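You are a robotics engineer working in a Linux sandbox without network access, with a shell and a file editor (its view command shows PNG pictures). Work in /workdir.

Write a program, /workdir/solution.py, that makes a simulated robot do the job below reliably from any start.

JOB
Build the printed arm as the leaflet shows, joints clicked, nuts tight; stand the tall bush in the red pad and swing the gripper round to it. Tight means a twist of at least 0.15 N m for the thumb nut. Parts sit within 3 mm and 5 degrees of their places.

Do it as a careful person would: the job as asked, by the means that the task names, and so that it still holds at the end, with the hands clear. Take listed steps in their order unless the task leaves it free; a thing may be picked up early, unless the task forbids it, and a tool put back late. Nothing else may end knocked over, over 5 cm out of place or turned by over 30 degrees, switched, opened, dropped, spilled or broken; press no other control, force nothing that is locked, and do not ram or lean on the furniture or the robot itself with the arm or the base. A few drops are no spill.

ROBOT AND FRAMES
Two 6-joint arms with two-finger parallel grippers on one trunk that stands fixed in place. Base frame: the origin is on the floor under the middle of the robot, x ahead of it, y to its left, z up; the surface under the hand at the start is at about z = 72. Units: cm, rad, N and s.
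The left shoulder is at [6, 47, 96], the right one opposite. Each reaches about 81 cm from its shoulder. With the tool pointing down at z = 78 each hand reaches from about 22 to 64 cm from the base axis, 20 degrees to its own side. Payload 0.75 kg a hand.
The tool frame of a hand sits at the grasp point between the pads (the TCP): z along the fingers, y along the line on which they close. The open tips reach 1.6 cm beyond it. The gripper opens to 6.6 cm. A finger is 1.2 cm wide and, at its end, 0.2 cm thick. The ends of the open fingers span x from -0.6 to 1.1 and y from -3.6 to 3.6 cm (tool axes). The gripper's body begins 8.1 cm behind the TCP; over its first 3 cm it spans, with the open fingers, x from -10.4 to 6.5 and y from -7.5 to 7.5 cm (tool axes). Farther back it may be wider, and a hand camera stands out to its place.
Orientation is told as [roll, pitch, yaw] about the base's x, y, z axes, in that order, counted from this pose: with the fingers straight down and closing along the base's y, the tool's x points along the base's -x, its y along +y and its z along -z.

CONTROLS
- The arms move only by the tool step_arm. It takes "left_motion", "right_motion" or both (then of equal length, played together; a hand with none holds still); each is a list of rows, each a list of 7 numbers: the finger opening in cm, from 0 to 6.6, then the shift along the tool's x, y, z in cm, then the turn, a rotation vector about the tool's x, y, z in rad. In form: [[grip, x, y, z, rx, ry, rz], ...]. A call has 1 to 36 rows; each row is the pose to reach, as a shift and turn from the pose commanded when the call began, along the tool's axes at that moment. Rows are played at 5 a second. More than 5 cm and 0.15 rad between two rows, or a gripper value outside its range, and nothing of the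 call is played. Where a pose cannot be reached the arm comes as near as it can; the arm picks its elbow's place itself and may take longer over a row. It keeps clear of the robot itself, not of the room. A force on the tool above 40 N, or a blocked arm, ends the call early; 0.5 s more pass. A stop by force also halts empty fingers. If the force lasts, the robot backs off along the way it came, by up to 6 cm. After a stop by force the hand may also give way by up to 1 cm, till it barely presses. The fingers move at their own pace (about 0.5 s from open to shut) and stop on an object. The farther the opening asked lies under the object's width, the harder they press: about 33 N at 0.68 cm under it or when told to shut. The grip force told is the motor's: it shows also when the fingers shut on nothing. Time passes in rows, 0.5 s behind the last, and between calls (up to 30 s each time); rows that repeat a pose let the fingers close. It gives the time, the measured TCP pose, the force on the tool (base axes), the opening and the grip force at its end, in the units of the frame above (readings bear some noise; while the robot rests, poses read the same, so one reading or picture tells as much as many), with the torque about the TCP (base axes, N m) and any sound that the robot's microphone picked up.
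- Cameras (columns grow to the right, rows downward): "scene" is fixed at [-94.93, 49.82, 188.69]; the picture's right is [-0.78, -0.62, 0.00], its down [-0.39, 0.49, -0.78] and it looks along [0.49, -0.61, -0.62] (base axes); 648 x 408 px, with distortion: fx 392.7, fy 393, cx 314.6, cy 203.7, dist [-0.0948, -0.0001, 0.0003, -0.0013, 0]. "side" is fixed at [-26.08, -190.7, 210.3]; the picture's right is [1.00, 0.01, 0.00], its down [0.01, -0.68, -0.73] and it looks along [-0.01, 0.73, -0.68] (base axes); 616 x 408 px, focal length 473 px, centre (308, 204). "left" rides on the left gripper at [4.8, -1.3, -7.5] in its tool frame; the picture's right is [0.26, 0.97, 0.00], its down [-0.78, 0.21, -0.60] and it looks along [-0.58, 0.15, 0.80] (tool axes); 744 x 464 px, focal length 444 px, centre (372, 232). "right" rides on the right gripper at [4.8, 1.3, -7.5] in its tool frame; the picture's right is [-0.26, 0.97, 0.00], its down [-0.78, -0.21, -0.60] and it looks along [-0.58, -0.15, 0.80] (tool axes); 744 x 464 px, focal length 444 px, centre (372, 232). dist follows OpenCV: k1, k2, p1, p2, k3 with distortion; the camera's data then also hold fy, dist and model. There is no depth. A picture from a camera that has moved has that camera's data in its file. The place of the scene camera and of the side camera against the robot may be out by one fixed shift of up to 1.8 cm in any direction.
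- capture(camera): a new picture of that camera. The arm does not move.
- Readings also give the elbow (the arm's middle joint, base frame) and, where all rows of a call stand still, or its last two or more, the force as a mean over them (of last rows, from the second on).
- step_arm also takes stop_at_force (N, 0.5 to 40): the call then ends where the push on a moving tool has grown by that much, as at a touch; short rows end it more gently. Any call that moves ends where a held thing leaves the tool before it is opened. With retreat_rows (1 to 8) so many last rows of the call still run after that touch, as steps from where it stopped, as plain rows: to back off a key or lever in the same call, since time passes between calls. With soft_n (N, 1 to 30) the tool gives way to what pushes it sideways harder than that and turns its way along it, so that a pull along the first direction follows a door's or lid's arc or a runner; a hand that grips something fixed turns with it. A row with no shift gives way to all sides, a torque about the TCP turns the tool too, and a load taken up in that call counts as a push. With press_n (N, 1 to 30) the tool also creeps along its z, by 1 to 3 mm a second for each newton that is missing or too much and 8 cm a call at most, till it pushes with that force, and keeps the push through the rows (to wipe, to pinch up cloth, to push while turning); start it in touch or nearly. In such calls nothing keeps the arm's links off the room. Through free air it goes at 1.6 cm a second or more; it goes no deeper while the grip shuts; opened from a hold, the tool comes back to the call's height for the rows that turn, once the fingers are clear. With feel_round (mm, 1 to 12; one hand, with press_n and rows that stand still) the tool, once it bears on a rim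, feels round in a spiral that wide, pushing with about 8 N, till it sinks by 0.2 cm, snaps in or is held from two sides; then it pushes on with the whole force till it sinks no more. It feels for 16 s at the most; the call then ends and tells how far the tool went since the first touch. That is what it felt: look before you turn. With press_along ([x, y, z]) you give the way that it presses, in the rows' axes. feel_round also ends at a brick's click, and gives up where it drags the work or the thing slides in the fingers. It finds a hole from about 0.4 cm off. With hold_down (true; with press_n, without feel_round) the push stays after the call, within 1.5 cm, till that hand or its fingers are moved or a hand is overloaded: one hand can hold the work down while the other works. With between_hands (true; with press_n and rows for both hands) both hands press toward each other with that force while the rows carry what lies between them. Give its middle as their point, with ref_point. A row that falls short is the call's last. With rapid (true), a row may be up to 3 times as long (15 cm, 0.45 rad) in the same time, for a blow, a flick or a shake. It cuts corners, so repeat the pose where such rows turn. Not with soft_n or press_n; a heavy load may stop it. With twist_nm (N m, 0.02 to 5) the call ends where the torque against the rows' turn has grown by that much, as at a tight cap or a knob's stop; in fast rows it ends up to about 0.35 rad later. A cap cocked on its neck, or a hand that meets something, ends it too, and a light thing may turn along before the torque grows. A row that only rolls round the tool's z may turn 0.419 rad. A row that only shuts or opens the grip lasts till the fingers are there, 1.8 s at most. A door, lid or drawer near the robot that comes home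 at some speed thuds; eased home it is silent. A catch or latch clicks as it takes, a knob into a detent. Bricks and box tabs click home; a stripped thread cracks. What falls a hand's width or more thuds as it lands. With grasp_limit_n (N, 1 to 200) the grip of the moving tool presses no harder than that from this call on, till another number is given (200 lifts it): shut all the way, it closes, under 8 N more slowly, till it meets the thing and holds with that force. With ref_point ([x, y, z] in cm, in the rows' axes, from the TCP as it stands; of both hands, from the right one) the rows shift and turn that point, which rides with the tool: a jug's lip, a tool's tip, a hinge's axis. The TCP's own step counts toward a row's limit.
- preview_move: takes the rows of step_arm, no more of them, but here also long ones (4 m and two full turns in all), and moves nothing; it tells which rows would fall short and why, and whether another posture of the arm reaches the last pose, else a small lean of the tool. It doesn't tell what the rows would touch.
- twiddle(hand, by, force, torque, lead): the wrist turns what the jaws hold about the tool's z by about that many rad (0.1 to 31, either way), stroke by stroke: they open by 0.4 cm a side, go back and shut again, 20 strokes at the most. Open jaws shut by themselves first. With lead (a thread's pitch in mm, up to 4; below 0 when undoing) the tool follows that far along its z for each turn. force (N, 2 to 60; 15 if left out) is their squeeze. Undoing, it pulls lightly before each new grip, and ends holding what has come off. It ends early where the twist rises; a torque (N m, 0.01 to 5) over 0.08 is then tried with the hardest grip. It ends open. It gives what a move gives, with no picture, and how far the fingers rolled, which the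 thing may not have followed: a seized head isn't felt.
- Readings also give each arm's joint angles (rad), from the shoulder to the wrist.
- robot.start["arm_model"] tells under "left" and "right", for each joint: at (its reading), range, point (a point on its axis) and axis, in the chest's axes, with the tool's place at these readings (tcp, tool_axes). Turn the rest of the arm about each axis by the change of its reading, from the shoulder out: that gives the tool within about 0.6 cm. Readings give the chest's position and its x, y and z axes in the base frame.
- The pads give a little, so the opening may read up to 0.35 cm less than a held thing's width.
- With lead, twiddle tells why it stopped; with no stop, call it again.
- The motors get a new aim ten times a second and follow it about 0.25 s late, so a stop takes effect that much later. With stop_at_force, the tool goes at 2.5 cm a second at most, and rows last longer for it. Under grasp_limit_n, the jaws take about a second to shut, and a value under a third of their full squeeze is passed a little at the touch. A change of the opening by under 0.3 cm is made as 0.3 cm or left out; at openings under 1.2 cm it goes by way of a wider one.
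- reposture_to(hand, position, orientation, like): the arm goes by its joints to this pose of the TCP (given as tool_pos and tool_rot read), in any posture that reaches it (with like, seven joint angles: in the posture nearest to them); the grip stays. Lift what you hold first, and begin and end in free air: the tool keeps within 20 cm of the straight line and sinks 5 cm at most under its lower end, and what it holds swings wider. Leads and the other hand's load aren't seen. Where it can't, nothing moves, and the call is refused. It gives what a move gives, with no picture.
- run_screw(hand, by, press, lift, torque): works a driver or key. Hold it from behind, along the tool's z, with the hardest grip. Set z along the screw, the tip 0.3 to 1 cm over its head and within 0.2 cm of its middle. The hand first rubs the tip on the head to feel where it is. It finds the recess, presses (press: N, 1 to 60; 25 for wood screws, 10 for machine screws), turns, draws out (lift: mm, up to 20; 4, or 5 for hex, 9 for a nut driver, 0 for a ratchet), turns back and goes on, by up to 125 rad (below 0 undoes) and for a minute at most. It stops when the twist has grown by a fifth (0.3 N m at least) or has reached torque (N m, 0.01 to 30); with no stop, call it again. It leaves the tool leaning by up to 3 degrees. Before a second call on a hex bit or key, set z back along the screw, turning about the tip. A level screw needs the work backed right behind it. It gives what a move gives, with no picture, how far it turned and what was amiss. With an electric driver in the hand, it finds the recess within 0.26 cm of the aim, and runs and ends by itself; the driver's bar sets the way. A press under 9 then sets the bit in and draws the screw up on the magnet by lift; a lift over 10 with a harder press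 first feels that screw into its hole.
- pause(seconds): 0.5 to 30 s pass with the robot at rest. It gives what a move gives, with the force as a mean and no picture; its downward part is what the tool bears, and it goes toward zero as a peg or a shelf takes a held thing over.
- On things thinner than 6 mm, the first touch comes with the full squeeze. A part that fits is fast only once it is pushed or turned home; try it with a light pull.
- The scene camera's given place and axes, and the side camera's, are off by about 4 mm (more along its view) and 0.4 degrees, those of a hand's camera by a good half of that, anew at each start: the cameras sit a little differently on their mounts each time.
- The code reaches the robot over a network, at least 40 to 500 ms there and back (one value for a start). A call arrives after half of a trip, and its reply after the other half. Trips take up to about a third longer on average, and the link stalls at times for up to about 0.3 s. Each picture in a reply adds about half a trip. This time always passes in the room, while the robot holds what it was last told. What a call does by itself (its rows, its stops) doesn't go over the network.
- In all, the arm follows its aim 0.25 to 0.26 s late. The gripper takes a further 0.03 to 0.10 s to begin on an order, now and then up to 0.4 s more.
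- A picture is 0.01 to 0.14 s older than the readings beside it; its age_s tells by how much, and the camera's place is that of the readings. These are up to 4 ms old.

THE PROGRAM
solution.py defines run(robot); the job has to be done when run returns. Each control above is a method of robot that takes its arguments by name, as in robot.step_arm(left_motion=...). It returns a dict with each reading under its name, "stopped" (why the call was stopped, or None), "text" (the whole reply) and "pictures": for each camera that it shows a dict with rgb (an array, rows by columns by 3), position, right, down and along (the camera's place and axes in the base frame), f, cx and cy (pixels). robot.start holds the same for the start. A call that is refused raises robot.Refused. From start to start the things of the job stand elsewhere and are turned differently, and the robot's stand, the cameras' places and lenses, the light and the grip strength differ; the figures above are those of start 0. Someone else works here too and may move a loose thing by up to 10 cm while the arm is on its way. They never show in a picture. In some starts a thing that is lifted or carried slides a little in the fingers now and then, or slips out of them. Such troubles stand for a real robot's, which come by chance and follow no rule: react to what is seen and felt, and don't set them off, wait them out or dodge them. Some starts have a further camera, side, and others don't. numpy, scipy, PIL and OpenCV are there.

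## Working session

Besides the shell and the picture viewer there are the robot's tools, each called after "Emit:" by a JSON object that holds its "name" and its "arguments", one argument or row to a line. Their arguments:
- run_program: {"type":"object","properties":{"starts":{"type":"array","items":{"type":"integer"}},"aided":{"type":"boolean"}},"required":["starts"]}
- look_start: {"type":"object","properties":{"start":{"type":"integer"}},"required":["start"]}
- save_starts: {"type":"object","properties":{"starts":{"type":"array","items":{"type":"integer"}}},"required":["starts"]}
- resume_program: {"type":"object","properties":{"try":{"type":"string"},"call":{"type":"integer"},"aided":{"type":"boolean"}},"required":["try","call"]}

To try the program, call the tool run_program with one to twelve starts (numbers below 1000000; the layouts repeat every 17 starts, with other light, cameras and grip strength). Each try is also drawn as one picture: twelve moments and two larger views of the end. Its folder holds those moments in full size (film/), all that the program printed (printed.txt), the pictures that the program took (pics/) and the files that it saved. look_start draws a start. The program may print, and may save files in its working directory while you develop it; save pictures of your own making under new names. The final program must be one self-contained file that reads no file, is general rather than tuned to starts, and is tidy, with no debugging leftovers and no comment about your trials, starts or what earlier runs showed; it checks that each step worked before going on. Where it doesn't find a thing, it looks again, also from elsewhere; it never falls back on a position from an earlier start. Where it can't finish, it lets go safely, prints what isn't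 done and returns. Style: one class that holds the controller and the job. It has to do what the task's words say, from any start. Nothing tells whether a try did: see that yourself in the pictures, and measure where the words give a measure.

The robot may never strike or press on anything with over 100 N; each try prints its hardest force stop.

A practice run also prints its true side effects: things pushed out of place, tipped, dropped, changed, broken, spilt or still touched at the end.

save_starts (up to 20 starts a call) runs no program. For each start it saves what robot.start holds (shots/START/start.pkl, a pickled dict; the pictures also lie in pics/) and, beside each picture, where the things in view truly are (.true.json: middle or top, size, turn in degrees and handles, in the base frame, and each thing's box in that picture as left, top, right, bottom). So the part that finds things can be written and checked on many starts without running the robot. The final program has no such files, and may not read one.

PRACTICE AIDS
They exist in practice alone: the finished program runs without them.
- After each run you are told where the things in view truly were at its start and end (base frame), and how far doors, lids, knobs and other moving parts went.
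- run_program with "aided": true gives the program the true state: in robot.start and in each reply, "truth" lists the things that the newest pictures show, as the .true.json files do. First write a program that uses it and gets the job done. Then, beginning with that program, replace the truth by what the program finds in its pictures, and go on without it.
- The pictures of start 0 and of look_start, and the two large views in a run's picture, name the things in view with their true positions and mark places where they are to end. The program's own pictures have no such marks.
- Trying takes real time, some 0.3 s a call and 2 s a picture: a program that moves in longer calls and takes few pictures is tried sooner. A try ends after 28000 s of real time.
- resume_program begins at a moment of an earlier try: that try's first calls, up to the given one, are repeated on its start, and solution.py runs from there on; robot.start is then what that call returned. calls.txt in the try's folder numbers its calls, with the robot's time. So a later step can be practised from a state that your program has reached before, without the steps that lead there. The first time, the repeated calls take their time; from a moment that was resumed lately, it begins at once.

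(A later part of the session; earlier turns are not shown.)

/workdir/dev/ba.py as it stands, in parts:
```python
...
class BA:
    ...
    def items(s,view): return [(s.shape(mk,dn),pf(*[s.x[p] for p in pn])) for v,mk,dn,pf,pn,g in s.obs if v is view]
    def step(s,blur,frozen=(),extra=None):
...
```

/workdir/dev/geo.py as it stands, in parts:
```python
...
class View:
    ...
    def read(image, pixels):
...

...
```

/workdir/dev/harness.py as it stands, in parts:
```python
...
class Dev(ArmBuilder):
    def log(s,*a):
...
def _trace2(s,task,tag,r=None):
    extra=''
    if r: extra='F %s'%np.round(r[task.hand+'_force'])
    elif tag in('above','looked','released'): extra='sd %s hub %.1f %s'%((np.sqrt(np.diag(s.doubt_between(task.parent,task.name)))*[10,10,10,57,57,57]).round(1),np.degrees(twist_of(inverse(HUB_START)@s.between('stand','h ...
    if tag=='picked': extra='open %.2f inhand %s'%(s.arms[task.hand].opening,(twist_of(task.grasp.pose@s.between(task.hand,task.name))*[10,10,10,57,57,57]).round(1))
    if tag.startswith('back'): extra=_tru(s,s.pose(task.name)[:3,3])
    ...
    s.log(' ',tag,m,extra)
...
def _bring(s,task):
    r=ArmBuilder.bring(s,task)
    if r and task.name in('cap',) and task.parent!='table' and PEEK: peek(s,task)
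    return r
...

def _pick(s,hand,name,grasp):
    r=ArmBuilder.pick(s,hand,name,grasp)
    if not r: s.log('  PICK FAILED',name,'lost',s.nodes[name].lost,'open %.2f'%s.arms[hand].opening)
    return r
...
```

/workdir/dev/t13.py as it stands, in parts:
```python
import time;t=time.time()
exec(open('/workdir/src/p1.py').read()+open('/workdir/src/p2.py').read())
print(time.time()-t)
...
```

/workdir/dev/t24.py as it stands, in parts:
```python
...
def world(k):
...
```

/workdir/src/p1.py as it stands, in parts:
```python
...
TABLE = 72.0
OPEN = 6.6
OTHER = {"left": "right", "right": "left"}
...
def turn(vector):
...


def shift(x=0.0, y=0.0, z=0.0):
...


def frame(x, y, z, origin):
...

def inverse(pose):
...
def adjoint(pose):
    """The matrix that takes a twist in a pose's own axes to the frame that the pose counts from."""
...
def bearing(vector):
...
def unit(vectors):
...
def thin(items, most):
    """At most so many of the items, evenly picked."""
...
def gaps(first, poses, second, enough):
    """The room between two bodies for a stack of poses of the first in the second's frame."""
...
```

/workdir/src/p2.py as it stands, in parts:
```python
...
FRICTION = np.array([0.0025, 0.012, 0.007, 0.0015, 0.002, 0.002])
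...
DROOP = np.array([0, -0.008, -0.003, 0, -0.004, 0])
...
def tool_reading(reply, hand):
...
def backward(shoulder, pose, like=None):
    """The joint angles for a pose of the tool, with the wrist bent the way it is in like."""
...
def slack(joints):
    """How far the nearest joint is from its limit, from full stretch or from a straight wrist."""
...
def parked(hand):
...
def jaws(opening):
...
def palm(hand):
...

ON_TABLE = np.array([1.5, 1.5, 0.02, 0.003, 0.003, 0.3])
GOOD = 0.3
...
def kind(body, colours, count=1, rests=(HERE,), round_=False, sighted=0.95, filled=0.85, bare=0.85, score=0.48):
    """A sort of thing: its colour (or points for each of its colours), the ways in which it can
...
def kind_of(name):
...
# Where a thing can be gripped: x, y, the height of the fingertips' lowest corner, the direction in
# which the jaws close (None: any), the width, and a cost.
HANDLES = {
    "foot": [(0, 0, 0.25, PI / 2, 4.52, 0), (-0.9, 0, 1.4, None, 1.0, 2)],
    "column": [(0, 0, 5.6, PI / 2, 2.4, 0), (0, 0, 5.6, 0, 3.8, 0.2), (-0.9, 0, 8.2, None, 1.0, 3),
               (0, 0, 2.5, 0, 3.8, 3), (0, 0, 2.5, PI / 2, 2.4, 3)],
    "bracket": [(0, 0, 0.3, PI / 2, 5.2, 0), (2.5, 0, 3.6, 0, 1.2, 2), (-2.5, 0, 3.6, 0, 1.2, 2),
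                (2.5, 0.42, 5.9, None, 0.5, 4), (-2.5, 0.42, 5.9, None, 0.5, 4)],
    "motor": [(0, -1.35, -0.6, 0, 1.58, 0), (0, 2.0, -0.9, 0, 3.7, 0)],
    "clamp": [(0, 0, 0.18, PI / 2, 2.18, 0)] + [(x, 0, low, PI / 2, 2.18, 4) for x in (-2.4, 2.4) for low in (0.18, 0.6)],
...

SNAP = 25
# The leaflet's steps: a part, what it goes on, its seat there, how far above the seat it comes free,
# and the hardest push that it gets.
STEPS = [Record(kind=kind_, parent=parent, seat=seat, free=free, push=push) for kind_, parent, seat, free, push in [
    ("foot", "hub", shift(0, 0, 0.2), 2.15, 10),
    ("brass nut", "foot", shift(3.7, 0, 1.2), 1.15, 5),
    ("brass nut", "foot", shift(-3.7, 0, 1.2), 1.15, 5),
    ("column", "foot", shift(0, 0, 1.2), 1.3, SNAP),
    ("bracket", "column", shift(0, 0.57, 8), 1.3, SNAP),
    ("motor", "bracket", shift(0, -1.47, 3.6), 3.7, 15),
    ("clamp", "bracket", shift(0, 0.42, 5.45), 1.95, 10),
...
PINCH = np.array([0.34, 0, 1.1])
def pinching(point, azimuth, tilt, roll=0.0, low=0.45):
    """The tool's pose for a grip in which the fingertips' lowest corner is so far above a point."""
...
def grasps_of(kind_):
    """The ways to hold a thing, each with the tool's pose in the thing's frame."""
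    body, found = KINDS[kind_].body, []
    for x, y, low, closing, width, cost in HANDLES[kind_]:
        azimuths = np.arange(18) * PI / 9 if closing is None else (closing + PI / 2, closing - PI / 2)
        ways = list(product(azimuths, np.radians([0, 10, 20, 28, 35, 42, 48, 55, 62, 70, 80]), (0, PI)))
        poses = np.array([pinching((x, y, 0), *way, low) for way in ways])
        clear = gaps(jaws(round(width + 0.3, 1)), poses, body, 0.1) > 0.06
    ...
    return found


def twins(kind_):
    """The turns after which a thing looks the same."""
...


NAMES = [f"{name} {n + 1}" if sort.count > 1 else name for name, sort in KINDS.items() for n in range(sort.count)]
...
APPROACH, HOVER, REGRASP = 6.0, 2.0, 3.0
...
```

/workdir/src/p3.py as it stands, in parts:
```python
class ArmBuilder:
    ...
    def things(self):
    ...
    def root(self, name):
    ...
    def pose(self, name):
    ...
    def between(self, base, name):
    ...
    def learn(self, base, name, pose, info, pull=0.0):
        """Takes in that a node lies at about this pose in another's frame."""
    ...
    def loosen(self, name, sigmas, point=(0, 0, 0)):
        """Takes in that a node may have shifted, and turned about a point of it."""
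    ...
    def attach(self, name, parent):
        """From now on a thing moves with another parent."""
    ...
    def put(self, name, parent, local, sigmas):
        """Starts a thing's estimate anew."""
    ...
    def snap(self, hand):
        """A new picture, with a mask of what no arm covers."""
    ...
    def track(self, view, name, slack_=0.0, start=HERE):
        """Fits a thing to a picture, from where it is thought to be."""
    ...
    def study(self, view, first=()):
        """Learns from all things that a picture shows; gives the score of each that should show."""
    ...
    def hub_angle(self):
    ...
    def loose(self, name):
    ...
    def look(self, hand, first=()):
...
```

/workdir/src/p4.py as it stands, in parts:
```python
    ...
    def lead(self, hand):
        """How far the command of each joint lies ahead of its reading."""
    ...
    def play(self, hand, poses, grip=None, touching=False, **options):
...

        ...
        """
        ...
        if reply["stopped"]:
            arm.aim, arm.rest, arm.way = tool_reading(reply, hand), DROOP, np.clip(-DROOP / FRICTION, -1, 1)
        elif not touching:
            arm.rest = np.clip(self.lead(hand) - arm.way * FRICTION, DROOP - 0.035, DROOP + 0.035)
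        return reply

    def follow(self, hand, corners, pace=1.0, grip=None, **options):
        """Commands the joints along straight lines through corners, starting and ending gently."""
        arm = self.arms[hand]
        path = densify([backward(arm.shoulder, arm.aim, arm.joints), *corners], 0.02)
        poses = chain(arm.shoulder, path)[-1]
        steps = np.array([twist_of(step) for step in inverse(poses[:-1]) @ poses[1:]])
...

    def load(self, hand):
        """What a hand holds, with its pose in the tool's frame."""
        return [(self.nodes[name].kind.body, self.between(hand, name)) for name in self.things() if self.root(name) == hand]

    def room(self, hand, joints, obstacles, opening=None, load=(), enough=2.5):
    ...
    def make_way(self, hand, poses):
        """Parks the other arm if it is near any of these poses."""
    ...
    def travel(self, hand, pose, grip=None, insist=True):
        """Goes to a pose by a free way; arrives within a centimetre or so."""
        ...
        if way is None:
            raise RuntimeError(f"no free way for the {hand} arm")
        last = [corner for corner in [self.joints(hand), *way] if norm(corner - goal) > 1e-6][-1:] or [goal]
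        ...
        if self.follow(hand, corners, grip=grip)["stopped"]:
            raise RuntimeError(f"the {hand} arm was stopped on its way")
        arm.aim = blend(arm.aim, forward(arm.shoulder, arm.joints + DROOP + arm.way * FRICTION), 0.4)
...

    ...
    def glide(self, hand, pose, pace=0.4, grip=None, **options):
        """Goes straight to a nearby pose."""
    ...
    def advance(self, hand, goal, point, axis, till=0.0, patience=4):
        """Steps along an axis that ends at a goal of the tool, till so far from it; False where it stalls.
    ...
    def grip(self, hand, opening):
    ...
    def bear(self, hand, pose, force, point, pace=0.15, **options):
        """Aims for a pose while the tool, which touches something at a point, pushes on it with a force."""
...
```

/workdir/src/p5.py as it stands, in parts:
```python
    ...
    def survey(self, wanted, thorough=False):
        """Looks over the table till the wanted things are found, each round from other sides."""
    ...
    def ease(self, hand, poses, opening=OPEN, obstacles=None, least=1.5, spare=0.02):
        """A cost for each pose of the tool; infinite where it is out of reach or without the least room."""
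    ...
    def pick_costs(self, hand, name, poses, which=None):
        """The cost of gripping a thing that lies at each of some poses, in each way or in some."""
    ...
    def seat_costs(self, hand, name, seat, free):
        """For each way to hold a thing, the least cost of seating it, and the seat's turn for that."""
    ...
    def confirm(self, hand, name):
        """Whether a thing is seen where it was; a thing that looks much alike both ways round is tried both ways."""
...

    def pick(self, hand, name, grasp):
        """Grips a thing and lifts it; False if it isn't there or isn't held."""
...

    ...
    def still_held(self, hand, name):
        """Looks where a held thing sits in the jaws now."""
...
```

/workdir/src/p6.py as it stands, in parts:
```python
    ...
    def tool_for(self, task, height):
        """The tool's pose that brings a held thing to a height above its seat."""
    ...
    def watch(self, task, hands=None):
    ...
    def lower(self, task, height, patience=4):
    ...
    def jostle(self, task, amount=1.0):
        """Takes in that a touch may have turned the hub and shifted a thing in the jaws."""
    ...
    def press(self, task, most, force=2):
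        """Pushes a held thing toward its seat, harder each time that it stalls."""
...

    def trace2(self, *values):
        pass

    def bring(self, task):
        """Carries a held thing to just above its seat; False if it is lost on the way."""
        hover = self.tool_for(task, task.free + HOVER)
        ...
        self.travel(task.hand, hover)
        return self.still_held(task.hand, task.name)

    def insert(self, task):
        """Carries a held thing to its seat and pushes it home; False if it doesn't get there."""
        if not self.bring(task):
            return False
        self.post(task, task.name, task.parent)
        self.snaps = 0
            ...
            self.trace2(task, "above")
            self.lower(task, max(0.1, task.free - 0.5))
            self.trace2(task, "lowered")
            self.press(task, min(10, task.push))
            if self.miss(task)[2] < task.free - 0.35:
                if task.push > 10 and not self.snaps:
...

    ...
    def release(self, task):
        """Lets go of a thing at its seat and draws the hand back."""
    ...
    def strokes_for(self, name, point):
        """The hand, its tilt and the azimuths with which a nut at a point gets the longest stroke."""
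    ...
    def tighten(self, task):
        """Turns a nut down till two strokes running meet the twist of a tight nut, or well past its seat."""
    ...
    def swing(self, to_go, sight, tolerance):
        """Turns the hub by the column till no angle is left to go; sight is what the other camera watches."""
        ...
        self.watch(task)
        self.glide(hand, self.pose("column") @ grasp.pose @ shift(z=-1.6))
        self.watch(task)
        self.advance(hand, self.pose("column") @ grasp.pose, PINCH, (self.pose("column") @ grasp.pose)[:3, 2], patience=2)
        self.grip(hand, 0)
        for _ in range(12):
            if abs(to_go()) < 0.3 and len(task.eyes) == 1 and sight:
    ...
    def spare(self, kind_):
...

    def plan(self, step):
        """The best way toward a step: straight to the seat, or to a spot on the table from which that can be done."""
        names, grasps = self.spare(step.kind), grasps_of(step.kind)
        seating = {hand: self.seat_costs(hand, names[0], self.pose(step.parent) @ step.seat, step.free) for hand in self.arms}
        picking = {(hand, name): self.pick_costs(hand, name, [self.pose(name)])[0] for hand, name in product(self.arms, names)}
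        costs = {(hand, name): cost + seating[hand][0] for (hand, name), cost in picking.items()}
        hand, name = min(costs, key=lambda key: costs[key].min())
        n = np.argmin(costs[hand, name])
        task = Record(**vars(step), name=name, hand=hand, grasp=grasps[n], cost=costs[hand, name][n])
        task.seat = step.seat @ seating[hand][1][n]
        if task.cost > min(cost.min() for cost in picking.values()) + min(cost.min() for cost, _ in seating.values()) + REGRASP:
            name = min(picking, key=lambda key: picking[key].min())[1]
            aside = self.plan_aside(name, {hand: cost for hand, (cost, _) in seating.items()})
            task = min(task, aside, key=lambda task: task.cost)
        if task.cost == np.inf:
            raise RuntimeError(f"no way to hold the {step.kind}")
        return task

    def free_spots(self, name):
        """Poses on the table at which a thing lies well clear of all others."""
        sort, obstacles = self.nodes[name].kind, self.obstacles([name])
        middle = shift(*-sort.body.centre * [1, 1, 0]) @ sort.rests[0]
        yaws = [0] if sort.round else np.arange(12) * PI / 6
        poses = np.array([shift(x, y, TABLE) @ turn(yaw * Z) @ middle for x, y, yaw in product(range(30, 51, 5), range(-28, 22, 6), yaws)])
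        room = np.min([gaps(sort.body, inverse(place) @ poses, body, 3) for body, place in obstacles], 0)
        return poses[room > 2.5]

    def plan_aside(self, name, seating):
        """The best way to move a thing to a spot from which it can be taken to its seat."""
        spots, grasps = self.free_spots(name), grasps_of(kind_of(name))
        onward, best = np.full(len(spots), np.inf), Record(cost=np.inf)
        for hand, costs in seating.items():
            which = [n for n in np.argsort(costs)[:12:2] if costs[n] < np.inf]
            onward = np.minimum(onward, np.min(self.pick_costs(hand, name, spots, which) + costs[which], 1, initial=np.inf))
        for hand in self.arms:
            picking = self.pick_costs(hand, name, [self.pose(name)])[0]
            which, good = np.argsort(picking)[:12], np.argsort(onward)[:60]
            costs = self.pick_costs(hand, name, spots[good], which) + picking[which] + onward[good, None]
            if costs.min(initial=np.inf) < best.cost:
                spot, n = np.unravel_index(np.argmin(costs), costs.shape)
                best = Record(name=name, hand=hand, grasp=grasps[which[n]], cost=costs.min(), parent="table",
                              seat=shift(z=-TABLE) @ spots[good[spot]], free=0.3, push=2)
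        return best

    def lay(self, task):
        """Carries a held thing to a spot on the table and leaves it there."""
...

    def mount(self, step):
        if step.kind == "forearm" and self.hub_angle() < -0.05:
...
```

View /workdir/v/a.png

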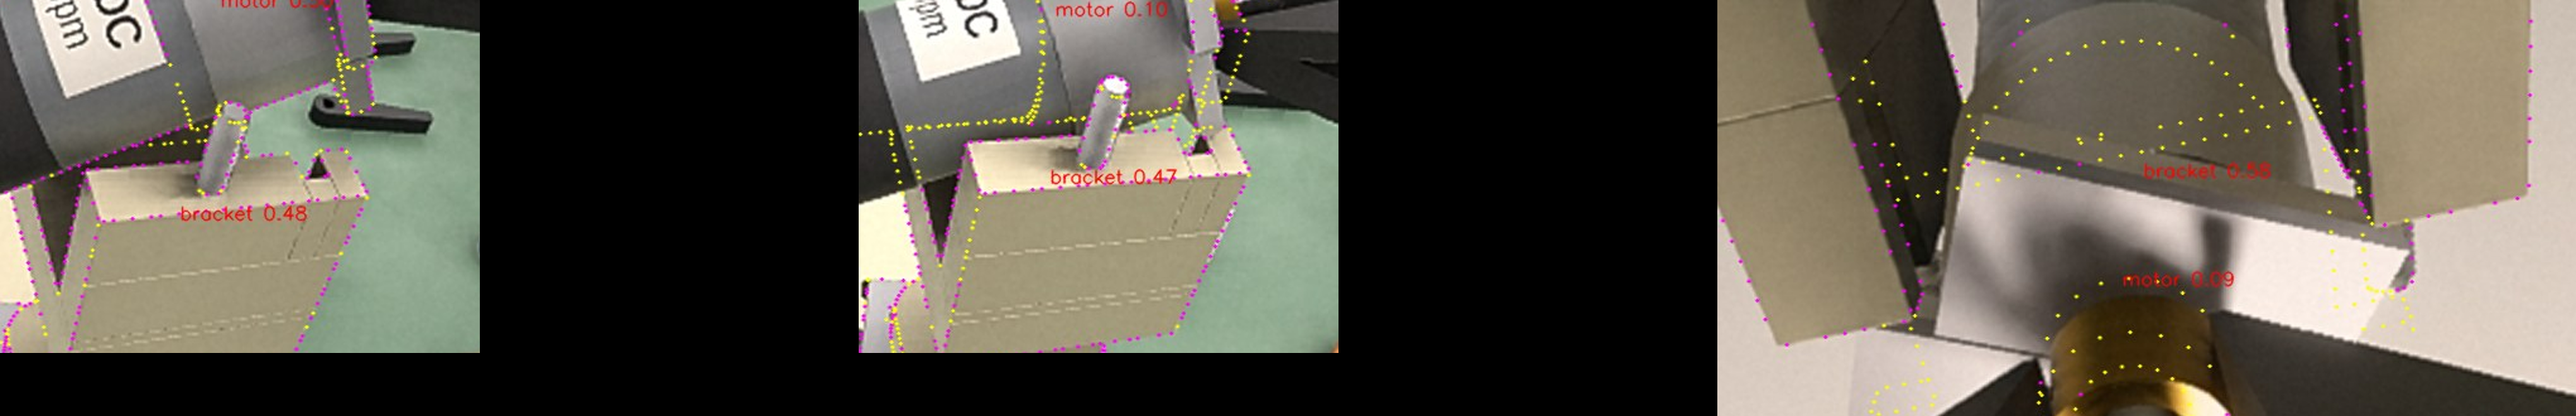

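```bash
cd /workdir && python - <<'EOF'
s=open('src/p2.py').read()
s=s.replace('''    "motor": [(0, -1.35, -0.6, 0, 1.58, 0), (0, 2.0, -0.9, 0, 3.7, 0)],''',
'''    "motor": [(0, 2.0, -0.9, 0, 3.7, 3, a) for a in (-0.4, 0, 0.4)] + [(0, 6.1, -0.9, 0, 3.44, 0, a) for a in (-1.57, -1.3, 1.3, 1.57)],''')
s=s.replace('''# which the jaws close (None: any), the width, and a cost.''','''# which the jaws close (None: any), the width, a cost, and a turn of the whole grip about the y axis.''')
s=s.replace('''    for x, y, low, closing, width, cost in HANDLES[kind_]:''','''    for x, y, low, closing, width, cost, *rolled in HANDLES[kind_]:''')
s=s.replace('''        poses = np.array([pinching((x, y, 0), *way, low) for way in ways])''','''        poses = turn(sum(rolled) * Y) @ np.array([pinching((x, y, 0), *way, low) for way in ways])''')
s=s.replace('''def twins(kind_):''','''def apart(lefts, rights):
    """For each pair of grasps of the left and of the right hand, whether the two leave each other room."""
    room = np.full((len(lefts), len(rights)), np.inf)
    for (n, left), (width, opening) in product(enumerate(lefts), {(right.width, right.opening) for right in rights}):
        alike = [m for m, right in enumerate(rights) if right.width == width]
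        poses = inverse(left.pose) @ np.array([rights[m].pose for m in alike])
        pairs = [(jaws(opening), jaws(left.opening), 0.25), (jaws(width), jaws(left.width), 0.25), (palm("right"), palm("left"), 3),
                 (jaws(opening), palm("left"), 1.5), (palm("right"), jaws(left.opening), 1.5)]
        room[n, alike] = np.min([gaps(first, poses, second, 2 * least) - least for first, second, least in pairs], 0)
    return room > 0


def twins(kind_):''')
s=s.replace('''STEPS = [Record(kind=kind_, parent=parent, seat=seat, free=free, push=push) for kind_, parent, seat, free, push in [''',
'''STEPS = [Record(kind=kind_, parent=parent, seat=seat, free=free, push=push, ledges=ledges) for kind_, parent, seat, free, push, *ledges in [''')
s=s.replace('''shift(0, -1.47, 3.6), 3.7, 15),''','''shift(0, -1.47, 3.6), 3.7, 10, (3.6, X), (1.7, -Y)),''')
s=s.replace('''# and the hardest push that it gets.''','''# the hardest push that it gets, and the heights and directions in which it is slid over sharp ledges.''')
s=s.replace('''SNAP = 25
''','')
s=s.replace('''ON_TABLE = ''','''SNAP = 25
ON_TABLE = ''',1)
open('src/p2.py','w').write(s)

s=open('src/p3.py').read()
s='''class Setback(Exception):
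    """A step went wrong in a way that another try may mend."""


'''+s
open('src/p3.py','w').write(s)

s=open('src/p4.py').read()
s=s.replace('''            arm.aim, arm.rest, arm.way = tool_reading(reply, hand), DROOP, np.clip(-DROOP / FRICTION, -1, 1)
        elif not touching:
            arm.rest = np.clip(self.lead(hand) - arm.way * FRICTION, DROOP - 0.035, DROOP + 0.035)
        return reply
''','''            arm.aim, arm.rest, arm.way = tool_reading(reply, hand), DROOP, np.clip(-DROOP / FRICTION, -1, 1)
        elif not touching:
            arm.rest = np.clip(self.lead(hand) - arm.way * FRICTION, DROOP - 0.035, DROOP + 0.035)
        for name in self.held(hand):
            if "left the tool" in reply["text"] or arm.opening < max(arm.width - 0.6, 0.15):
                self.attach(name, "table")
                self.nodes[name].lost = self.nodes[name].fallen = True
                raise Setback(f"the {kind_of(name)} slipped out of the {hand} hand")
        return reply
''')
s=s.replace('''    def load(self, hand):
        """What a hand holds, with its pose in the tool's frame."""
        return [(self.nodes[name].kind.body, self.between(hand, name)) for name in self.things() if self.root(name) == hand]
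''','''    def held(self, hand):
        return [name for name in self.things() if self.nodes[name].parent == hand]

    def load(self, hand):
        """What a hand holds, with its pose in the tool's frame."""
        return [(self.nodes[name].kind.body, self.between(hand, name)) for name in self.held(hand)]
''')
s=s.replace('''raise RuntimeError(f"no free way for the {hand} arm")''','''raise Setback(f"no free way for the {hand} arm")''')
s=s.replace('''raise RuntimeError(f"the {hand} arm was stopped on its way")''','''raise Setback(f"the {hand} arm was stopped on its way")''')
open('src/p4.py','w').write(s)

s=open('src/p5.py').read()
a=s.index('    def pick(self, hand, name, grasp):')
s=s[:a]+'''    def close_on(self, hand, name, grasp):
        """From in front of a thing, moves in and shuts the jaws on it."""
        arm = self.arms[hand]
        self.glide(hand, self.pose(name) @ grasp.pose @ shift(z=-1.6), grip=grasp.opening)
        if self.look(hand, [name]).get(name, 1) < 0.2 and self.loose(name) or self.nodes[name].lost:
            self.nodes[name].lost = True
            raise Setback(f"the {kind_of(name)} is gone from its place")
        tool = self.pose(name) @ grasp.pose
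        self.advance(hand, tool, PINCH, tool[:3, 2], patience=2)
        self.grip(hand, 0)
        if abs(arm.opening - grasp.width + 0.15) > 0.4:
            self.grip(hand, grasp.opening)
            self.glide(hand, self.pose(hand) @ shift(z=-APPROACH))
            self.loosen(name, ON_TABLE / [4, 4, 1, 1, 1, 2])
            raise Setback(f"the jaws missed the {kind_of(name)}")

    def hold(self, hand, name, grasp):
        """Takes in that a thing is now held in a grasp."""
        self.arms[hand].width, self.nodes[name].score = self.arms[hand].opening, 0.0
        self.attach(name, hand)
        pinch = grasp.pose @ shift(*PINCH)
        self.shake(name, pinch, [0.08, 0.3, 0.08, 0.05, 0.04, 0.05])
        rows = adjoint(inverse(pinch))[[1, 3, 5]] / [[0.04], [0.02], [0.02]]
        self.learn(hand, name, inverse(grasp.pose), rows.T @ rows)

    def pick(self, hand, name, grasp):
        tool = self.pose(name) @ grasp.pose
        self.make_way(hand, [tool, tool @ shift(z=-APPROACH)])
        self.travel(hand, tool @ shift(z=-APPROACH), OPEN)
        if not self.confirm(hand, name) or norm(self.pose(name) @ grasp.pose - tool) > 1.5:
            raise Setback(f"the {kind_of(name)} has been moved")
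        self.close_on(hand, name, grasp)
        self.hold(hand, name, grasp)
        self.glide(hand, shift(z=3) @ self.pose(hand))
        self.check_hold(hand, name)

    def take_over(self, hand, name, grasp, pose):
        """Has the other hand bring a thing to a pose in the air, and takes it from there."""
        giver = OTHER[hand]
        self.travel(hand, parked(hand), OPEN)
        self.travel(giver, pose @ self.between(name, giver))
        self.check_hold(giver, name)
        self.travel(hand, self.pose(name) @ grasp.pose @ shift(z=-APPROACH), insist=False)
        self.look(hand, [name])
        self.close_on(hand, name, grasp)
        self.hold(hand, name, grasp)
        self.grip(giver, min(OPEN, self.arms[giver].opening + 1.4))
        self.glide(giver, self.pose(giver) @ shift(z=-APPROACH))
        self.check_hold(hand, name)
        self.look(giver, [name])

    def shake(self, name, pinch, sigmas):
        """Takes in that a held thing may have shifted; pinch is the frame of the grip in the thing's."""
        slot, axes = self.nodes[name].slot, adjoint(pinch)
        self.doubt[slot, slot] += axes * np.square(sigmas) @ axes.T

    def check_hold(self, hand, name):
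        """Looks where a held thing sits in the jaws now."""
        view, node, pinch = self.snap(hand), self.nodes[name], self.between(name, hand) @ shift(*PINCH)
        self.shake(name, pinch, [0.03, 0.01, 0.03, 0.004, 0.015, 0.004])
        result = self.track(view, name)
        if result and result.score < max(0.85 * node.score, 0.75 * node.kind.score):
            self.shake(name, pinch, [0.25, 0.02, 0.25, 0.02, 0.12, 0.02])
        node.score = self.study(view, [name]).get(name, 0)
'''
open('src/p5.py','w').write(s)

s=open('src/p6.py').read()
s=s.replace('''        """Carries a held thing to just above its seat; False if it is lost on the way."""''','''        """Carries a held thing to just above its seat."""''')
s=s.replace('''        return self.still_held(task.hand, task.name)
''','''        self.check_hold(task.hand, task.name)
''')
s=s.replace('''        if not self.bring(task):
            return False
''','''        self.bring(task)
''').replace('''        if not self.bring(task):
            return
''','''        self.bring(task)
''')
s=s.replace('''            self.lower(task, max(0.1, task.free - 0.5))
            self.trace2(task, "lowered")
            self.press(task, min(10, task.push))
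''','''            if all(any(self.slide_in(task, *ledge) for _ in range(4)) for ledge in task.ledges):
                self.lower(task, 0.3 if task.ledges else max(0.1, task.free - 0.5))
                self.trace2(task, "lowered")
                self.press(task, min(10, task.push))
''')
s=s.replace('''    def trace2(self, *values):''','''    def slide_in(self, task, height, way):
        """Gets a held thing into a gap with sharp edges: sets it down short of the gap, leaning
        forward, and slides it till its leading edge is caught and the rest follows."""
        seat = self.pose(task.parent) @ task.seat
        leaning = Record(**{**vars(task), "seat": task.seat @ shift(*-0.17 * way) @ turn(0.07 * np.cross(Z, way))})
        if self.miss(task)[2] < height + 0.3:
            self.glide(task.hand, self.tool_for(task, height + 0.6))
        leaning.seat = shift(*task.seat[:3, 3] + height * Z - 0.17 * way) @ turn(0.07 * np.cross(Z, way)) @ shift(z=-height)
        self.lower(leaning, height + 0.45)
        self.watch(task)
        self.trace2(task, "leaning")
        self.lower(leaning, height - 0.2, patience=2)
        leaning.seat = shift(*0.25 * way) @ leaning.seat
        for force in np.arange(0, 6, 0.6):
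            miss = self.miss(task)
            self.trace2(task, "slide %.1f" % force)
            if miss[2] < height - 0.35 or miss[:3] @ way > 0.3:
                break
            self.bear(task.hand, self.tool_for(leaning, miss[2] - 0.3), seat[:3, :3] @ (force * way - 3 * Z), self.pose(task.name)[:3, 3])
        self.jostle(task)
        self.watch(task)
        self.trace2(task, "looked")
        self.bear(task.hand, self.pose(task.hand), 0 * Z, self.pose(task.name)[:3, 3], 0.3)
        return self.miss(task)[2] < height - 0.25

    def trace2(self, *values):''')
s=s.replace('''        leaning = Record(**{**vars(task), "seat": task.seat @ shift(*-0.17 * way) @ turn(0.07 * np.cross(Z, way))})
''','''        leaning = Record(**vars(task))
''')
s=s.replace('''        self.glide(hand, self.pose("column") @ grasp.pose @ shift(z=-1.6))
        self.watch(task)
        self.advance(hand, self.pose("column") @ grasp.pose, PINCH, (self.pose("column") @ grasp.pose)[:3, 2], patience=2)
        self.grip(hand, 0)
''','''        self.close_on(hand, "column", grasp)
''')
a=s.index('    def plan(self, step):'); b=s.index('    def free_spots')
s=s[:a]+'''    def plan(self, step):
        """The best way toward a step: straight to the seat, to a spot on the table from which that
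        can be done, or through the other hand."""
        names, grasps = self.spare(step.kind), grasps_of(step.kind)
        seating, turns = {}, {}
        for hand in self.arms:
            seating[hand], turns[hand] = self.seat_costs(hand, names[0], self.pose(step.parent) @ step.seat, step.free)
        picking = {(hand, name): self.pick_costs(hand, name, [self.pose(name)])[0] for hand, name in product(self.arms, names)}
        costs = {(hand, name): cost + seating[hand] for (hand, name), cost in picking.items()}
        hand, name = min(costs, key=lambda key: costs[key].min())
        best = Record(cost=costs[hand, name].min(), name=name, holds=[(hand, np.argmin(costs[hand, name]), None)])
        if best.cost > min(cost.min() for cost in picking.values()) + min(cost.min() for cost in seating.values()) + REGRASP:
            name = min(picking, key=lambda key: picking[key].min())[1]
            best = min(best, self.plan_aside(name, seating), key=lambda way: way.cost)
        for giver, passes in product(self.arms, (1, 2)) if best.cost == np.inf else ():
            best = min(best, self.plan_passing(name, giver, passes, picking[giver, name], seating), key=lambda way: way.cost)
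        if best.cost == np.inf:
            raise RuntimeError(f"no way to hold the {step.kind}")
        best.hand, n, _ = best.holds[-1]
        best.holds = [(hand, grasps[n], pose) for hand, n, pose in best.holds]
        return Record(**{**vars(step), "seat": step.seat @ turns[best.hand][n], **vars(best)})

    def meeting(self, name, grasps):
        """The cost and the best pose of a thing for both hands to hold it at once."""
        left, right = grasps["left"].pose, grasps["right"].pose
        across = unit(right[:3, 2] - left[:3, 2])
        ahead = unit(np.cross(across, np.cross(left[:3, 2] + 0.01 * left[:3, 0], across)))
        inward = inverse(frame(ahead, across, np.cross(ahead, across), (left[:3, 3] + right[:3, 3]) / 2))
        poses = np.array([shift(x, 0, z) @ turn(yaw * Z) @ turn(pitch * Y) @ inward
                          for (x, z), yaw, pitch in product(((33, 84), (36, 92), (40, 100)), (-0.5, 0, 0.5), np.arange(-3, 3.2, 0.45))])
        body, obstacles = self.nodes[name].kind.body, self.obstacles([name])
        costs = sum(self.ease(hand, poses @ grasp.pose @ shift(z=-back), OPEN, obstacles, spare=0.15) / 2
                    for hand, grasp in grasps.items() for back in (0, APPROACH)) + 0.05 * (poses[:, 2, 3] - 84)
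        costs[np.min([gaps(body, inverse(place) @ poses, other, 3) for other, place in obstacles], 0) < 2.5] = np.inf
        return costs.min(), poses[np.argmin(costs)]

    def plan_passing(self, name, giver, passes, picking, seating):
        """The best way to pass a thing once or twice between the hands on its way to its seat."""
        grasps, hands = grasps_of(kind_of(name)), [giver, OTHER[giver], giver][:passes + 1]
        stages = [picking, np.array([0.5 * grasp.cost for grasp in grasps])][:passes] + [seating[hands[-1]]]
        choices = [thin(np.argsort(costs)[:np.sum(costs < np.inf)], 40) for costs in stages]
        total, best = sum(np.ix_(*[costs[which] for costs, which in zip(stages, choices)])), Record(cost=np.inf)
        for n in range(passes if total.size else 0):
            pair = [[grasps[m] for m in which] for which in choices[n:n + 2]]
            free = apart(*pair) if hands[n] == "left" else apart(*pair[::-1]).T
            total = total + np.where(free, 0, np.inf).reshape([1] * n + list(free.shape) + [1] * (passes - n - 1))
        for flat in thin(np.argsort(total, None)[:min(60, np.sum(total < np.inf))], 12):
            chosen = [which[n] for which, n in zip(choices, np.unravel_index(flat, total.shape))]
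            meetings = [self.meeting(name, {hands[m]: grasps[chosen[m]] for m in (n, n + 1)}) for n in range(passes)]
            cost = total.flat[flat] + sum(cost + REGRASP for cost, _ in meetings)
            if cost < best.cost:
                best = Record(cost=cost, name=name, holds=list(zip(hands, chosen, [None] + [pose for _, pose in meetings])))
        return best

'''+s[b:]
s=s.replace('''                best = Record(name=name, hand=hand, grasp=grasps[which[n]], cost=costs.min(), parent="table",
                              seat=shift(z=-TABLE) @ spots[good[spot]], free=0.3, push=2)''','''                best = Record(cost=costs.min(), name=name, holds=[(hand, which[n], None)], parent="table",
                              seat=shift(z=-TABLE) @ spots[good[spot]], free=0.3, push=2)''')
s=s.replace('''        spots, grasps = self.free_spots(name), grasps_of(kind_of(name))
''','''        spots = self.free_spots(name)
''')
a=s.index('    def mount(self, step):')
s=s[:a]+'''    def fetch(self, step):
        """Takes up a part for a step and carries it on: to its seat, or to a better spot on the table."""
        self.survey([name for name in NAMES if kind_of(name) == step.kind])
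        task = self.plan(step)
        self.trace2(task, "plan %s to %s %.1f %s" % (task.name, task.parent, task.cost, " ".join("%s w%.1f t%.0f r%.0f %s" % (h, g.width, np.degrees(g.tilt), g.roll, "" if p is None else p[:3, 3].round()) for h, g, p in task.holds)))
        for hand, task.grasp, pose in task.holds:
            self.pick(hand, task.name, task.grasp) if pose is None else self.take_over(hand, task.name, task.grasp, pose)
        self.trace2(task, "picked")
        return task

    def mount(self, step):
        if step.kind == "forearm" and self.hub_angle() < -0.05:
            self.swing(lambda: -self.hub_angle(), (), 0.03)
        for _ in range(6):
            try:
                task = self.fetch(step)
                if task.parent != "table":
                    if not self.insert(task):
                        raise RuntimeError(f"the {step.kind} doesn't go on")
                    break
                self.lay(task)
            except Setback as setback:
                self.trace3(setback)
                if self.held("left") or self.held("right"):
                    raise
        else:
            raise RuntimeError(f"the {step.kind} couldn't be picked up")
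        self.release(task)
        if "nut" in step.kind and not self.tighten(task):
            raise RuntimeError(f"the {step.kind} isn't tight")
'''
open('src/p6.py','w').write(s)
s=open('dev/harness.py').read()
a=s.index('\ndef _pick'); s=s[:a]+'''
def _trace3(s,e): s.log('  SETBACK',e)
Dev.trace3=_trace3
'''
s=s.replace("if r and task.name in","if task.name in")
s=s.replace("elif tag in('above','looked','released')","elif tag in('above','looked','released','leaning')")
open('dev/harness.py','w').write(s)
EOF
cat > dev/t24b.py <<'EOF'
from t24 import *
only=[a for a in sys.argv[1:] if not a.isdigit()]
for k in map(int,[a for a in sys.argv[1:] if a.isdigit()]):
    b=world(k); out=[]; t=time.time()
    for s in STEPS:
        if not b.spare(s.kind): continue
        txt=s.kind+':'; name=b.spare(s.kind)[0]
        if not only or s.kind in only:
          try:
            for i in range(3):
                T=b.plan(s); name=T.name; txt+=' %.1f'%T.cost+''.join('%s(w%.1f t%d r%d%s)'%(h[0],g.width,np.degrees(g.tilt),g.roll,'' if p is None else ' @%d'%p[2,3]) for h,g,p in T.holds)
                if T.parent!='table': break
                txt+='->[%.0f %.0f %.0f]'%(*T.seat[:2,3],np.degrees(bearing(T.seat[:3,0]))); b.put(name,'table',T.seat,np.zeros(6))
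          except RuntimeError as e: txt+=' FAIL'
          if 'nut' in s.kind:
            try: h,tl,az=b.strokes_for(name,(b.pose(s.parent)@s.seat)[:3,3]); txt+=' {%s t%d %d..%d}'%(h[0],np.degrees(tl),*np.degrees(az[[0,-1]]))
            except RuntimeError: txt+=' {NONE}'
          out.append(txt)
        b.put(name,s.parent,s.seat,np.zeros(6))
    print(k,'%.0fs'%(time.time()-t),' | '.join(out))
EOF
cd dev; python t24b.py motor 0 1 5 7 8 14 2>&1 | tail -20
```

```text
0 0s motor: FAIL
1 0s motor: FAIL
5 0s motor: FAIL
7 1s motor: FAIL
8 0s motor: FAIL
14 1s motor: FAIL
```

```bash
cd /workdir/dev && cat > t36.py <<'EOF'
from t24 import *
b=world(0)
for s in STEPS[:5]: b.put(b.spare(s.kind)[0],s.parent,s.seat,np.zeros(6))
s=STEPS[5]; G=grasps_of('motor'); S=b.pose('bracket')@s.seat; obs=b.obstacles(['motor'])
print(len(G))
for g in G:
    if g.width<3.5 and g.tilt<0.5:
        T=S@g.pose; q=backward(b.arms['left'].shoulder,T)
        print(g.pose[:3,2].round(2),g.roll>0,'slack %.2f'%slack(q),q.round(1),[b.room('left',np.array([backward(b.arms['left'].shoulder,P)]),obs,3.84).round(2)[0] for P in(T,T@shift(z=-1.3),shift(z=5.7)@T)]) if g.pose[0,2]>0 else None
EOF
python t36.py
```

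```text
242
[ 1.  0. -0.] False slack 0.30 [-0.5  0.8  1.2 -2.   0.9  0.6] [np.float64(0.66), np.float64(0.9), np.float64(0.68)]
[ 1.  0. -0.] True slack 0.32 [-0.5  0.8  1.3 -2.   0.9 -2.5] [np.float64(0.09), np.float64(0.44), np.float64(0.11)]
[ 0.98  0.17 -0.  ] False slack 0.38 [-0.5  0.8  1.4 -2.3  0.8  0.9] [np.float64(0.04), np.float64(0.24), np.float64(0.04)]
[ 0.98  0.17 -0.  ] True slack 0.39 [-0.6  0.8  1.4 -2.3  0.8 -2.3] [np.float64(-0.55), np.float64(-0.12), np.float64(-0.04)]
[ 0.94  0.34 -0.  ] False slack 0.36 [-0.6  0.7  1.5 -2.6  0.7  1.1] [np.float64(-0.54), np.float64(-0.35), np.float64(-0.13)]
[ 0.94  0.34 -0.  ] True slack 0.34 [-0.6  0.7  1.5 -2.6  0.7 -2. ] [np.float64(-0.66), np.float64(-0.53), np.float64(-0.21)]
[ 0.88  0.47 -0.  ] False slack 0.05 [-0.7  0.7  1.5 -2.9  0.7  1.4] [np.float64(-0.65), np.float64(-0.55), np.float64(-0.27)]
[ 0.88  0.47 -0.  ] True slack 0.03 [-0.7  0.7  1.5 -2.9  0.7 -1.7] [np.float64(-0.65), np.float64(-0.55), np.float64(-0.39)]
[ 1. -0. -0.] False slack 0.32 [-0.5  0.8  1.3 -2.   0.9 -2.5] [np.float64(0.09), np.float64(0.44), np.float64(0.11)]
[ 1. -0. -0.] True slack 0.30 [-0.5  0.8  1.2 -2.   0.9  0.6] [np.float64(0.66), np.float64(0.9), np.float64(0.68)]
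[ 0.98 -0.17 -0.  ] False slack 0.22 [-0.5  0.9  1.  -1.8  1.1 -2.7] [np.float64(0.72), np.float64(1.11), np.float64(0.72)]
[ 0.98 -0.17 -0.  ] True slack 0.19 [-0.5  1.   1.  -1.8  1.1  0.4] [np.float64(1.31), np.float64(1.57), np.float64(1.31)]
[ 0.94 -0.34 -0.  ] False slack 0.06 [-0.4  1.1  0.7 -1.7  1.2 -2.9] [np.float64(1.39), np.float64(1.83), np.float64(1.4)]
[ 0.94 -0.34 -0.  ] True slack 0.02 [-0.4  1.1  0.6 -1.6  1.2  0.2] [np.float64(1.29), np.float64(1.67), np.float64(1.53)]
[ 0.88 -0.47 -0.  ] False slack -0.21 [-0.4  1.4  0.2 -1.6  1.4  3.1] [np.float64(0.82), np.float64(1.52), np.float64(0.91)]
[ 0.88 -0.47 -0.  ] True slack -0.21 [-0.4  1.4  0.2 -1.6  1.4 -0. ] [np.float64(0.31), np.float64(0.96), np.float64(0.73)]
[ 0.96  0.   -0.27] False slack 0.37 [-0.5  0.8  1.2 -1.6  0.8  0.2] [np.float64(0.76), np.float64(0.9), np.float64(1.06)]
[ 0.96  0.   -0.27] True slack 0.08 [-0.5  0.8  1.2 -1.6  0.8 -2.9] [np.float64(0.29), np.float64(0.65), np.float64(1.06)]
[ 0.95  0.17 -0.26] False slack 0.36 [-0.6  0.7  1.3 -1.8  0.6  0.5] [np.float64(0.24), np.float64(0.45), np.float64(0.97)]
[ 0.95  0.17 -0.26] True slack 0.29 [-0.6  0.7  1.3 -1.8  0.6 -2.7] [np.float64(-0.24), np.float64(0.15), np.float64(0.94)]
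[ 0.91  0.34 -0.25] False slack 0.19 [-0.6  0.6  1.4 -2.2  0.4  0.8] [np.float64(-0.29), np.float64(-0.06), np.float64(0.88)]
[ 0.91  0.34 -0.25] True slack 0.18 [-0.6  0.6  1.4 -2.2  0.4 -2.3] [np.float64(-0.6), np.float64(-0.37), np.float64(0.8)]
[ 0.85  0.47 -0.24] False slack 0.11 [-0.7  0.6  1.5 -2.7  0.3  1.3] [np.float64(-0.57), np.float64(-0.46), np.float64(0.69)]
[ 0.85  0.47 -0.24] True slack 0.11 [-0.7  0.6  1.5 -2.8  0.3 -1.8] [np.float64(-0.58), np.float64(-0.55), np.float64(0.45)]
[ 0.96 -0.   -0.27] False slack 0.08 [-0.5  0.8  1.2 -1.6  0.8 -2.9] [np.float64(0.29), np.float64(0.65), np.float64(1.06)]
[ 0.96 -0.   -0.27] True slack 0.37 [-0.5  0.8  1.2 -1.6  0.8  0.2] [np.float64(0.76), np.float64(0.9), np.float64(1.06)]
[ 0.95 -0.17 -0.26] False slack -0.08 [-0.5  0.9  1.  -1.4  1.  -3. ] [np.float64(0.83), np.float64(1.16), np.float64(1.15)]
[ 0.95 -0.17 -0.26] True slack 0.25 [-0.5  0.9  0.9 -1.4  1.   0.1] [np.float64(1.33), np.float64(1.58), np.float64(1.34)]
[ 0.91 -0.34 -0.25] False slack -0.12 [-0.4  1.1  0.6 -1.3  1.2  3.1] [np.float64(1.39), np.float64(1.83), np.float64(1.41)]
[ 0.91 -0.34 -0.25] True slack 0.04 [-0.4  1.1  0.5 -1.3  1.2 -0.1] [np.float64(1.27), np.float64(1.7), np.float64(1.51)]
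[ 0.85 -0.47 -0.24] False slack -0.21 [-0.4  1.3  0.2 -1.3  1.4  2.9] [np.float64(0.33), np.float64(0.99), np.float64(0.96)]
[ 0.85 -0.47 -0.24] True slack -0.21 [-0.4  1.3  0.2 -1.3  1.4 -0.3] [np.float64(-0.17), np.float64(0.52), np.float64(0.89)]
```

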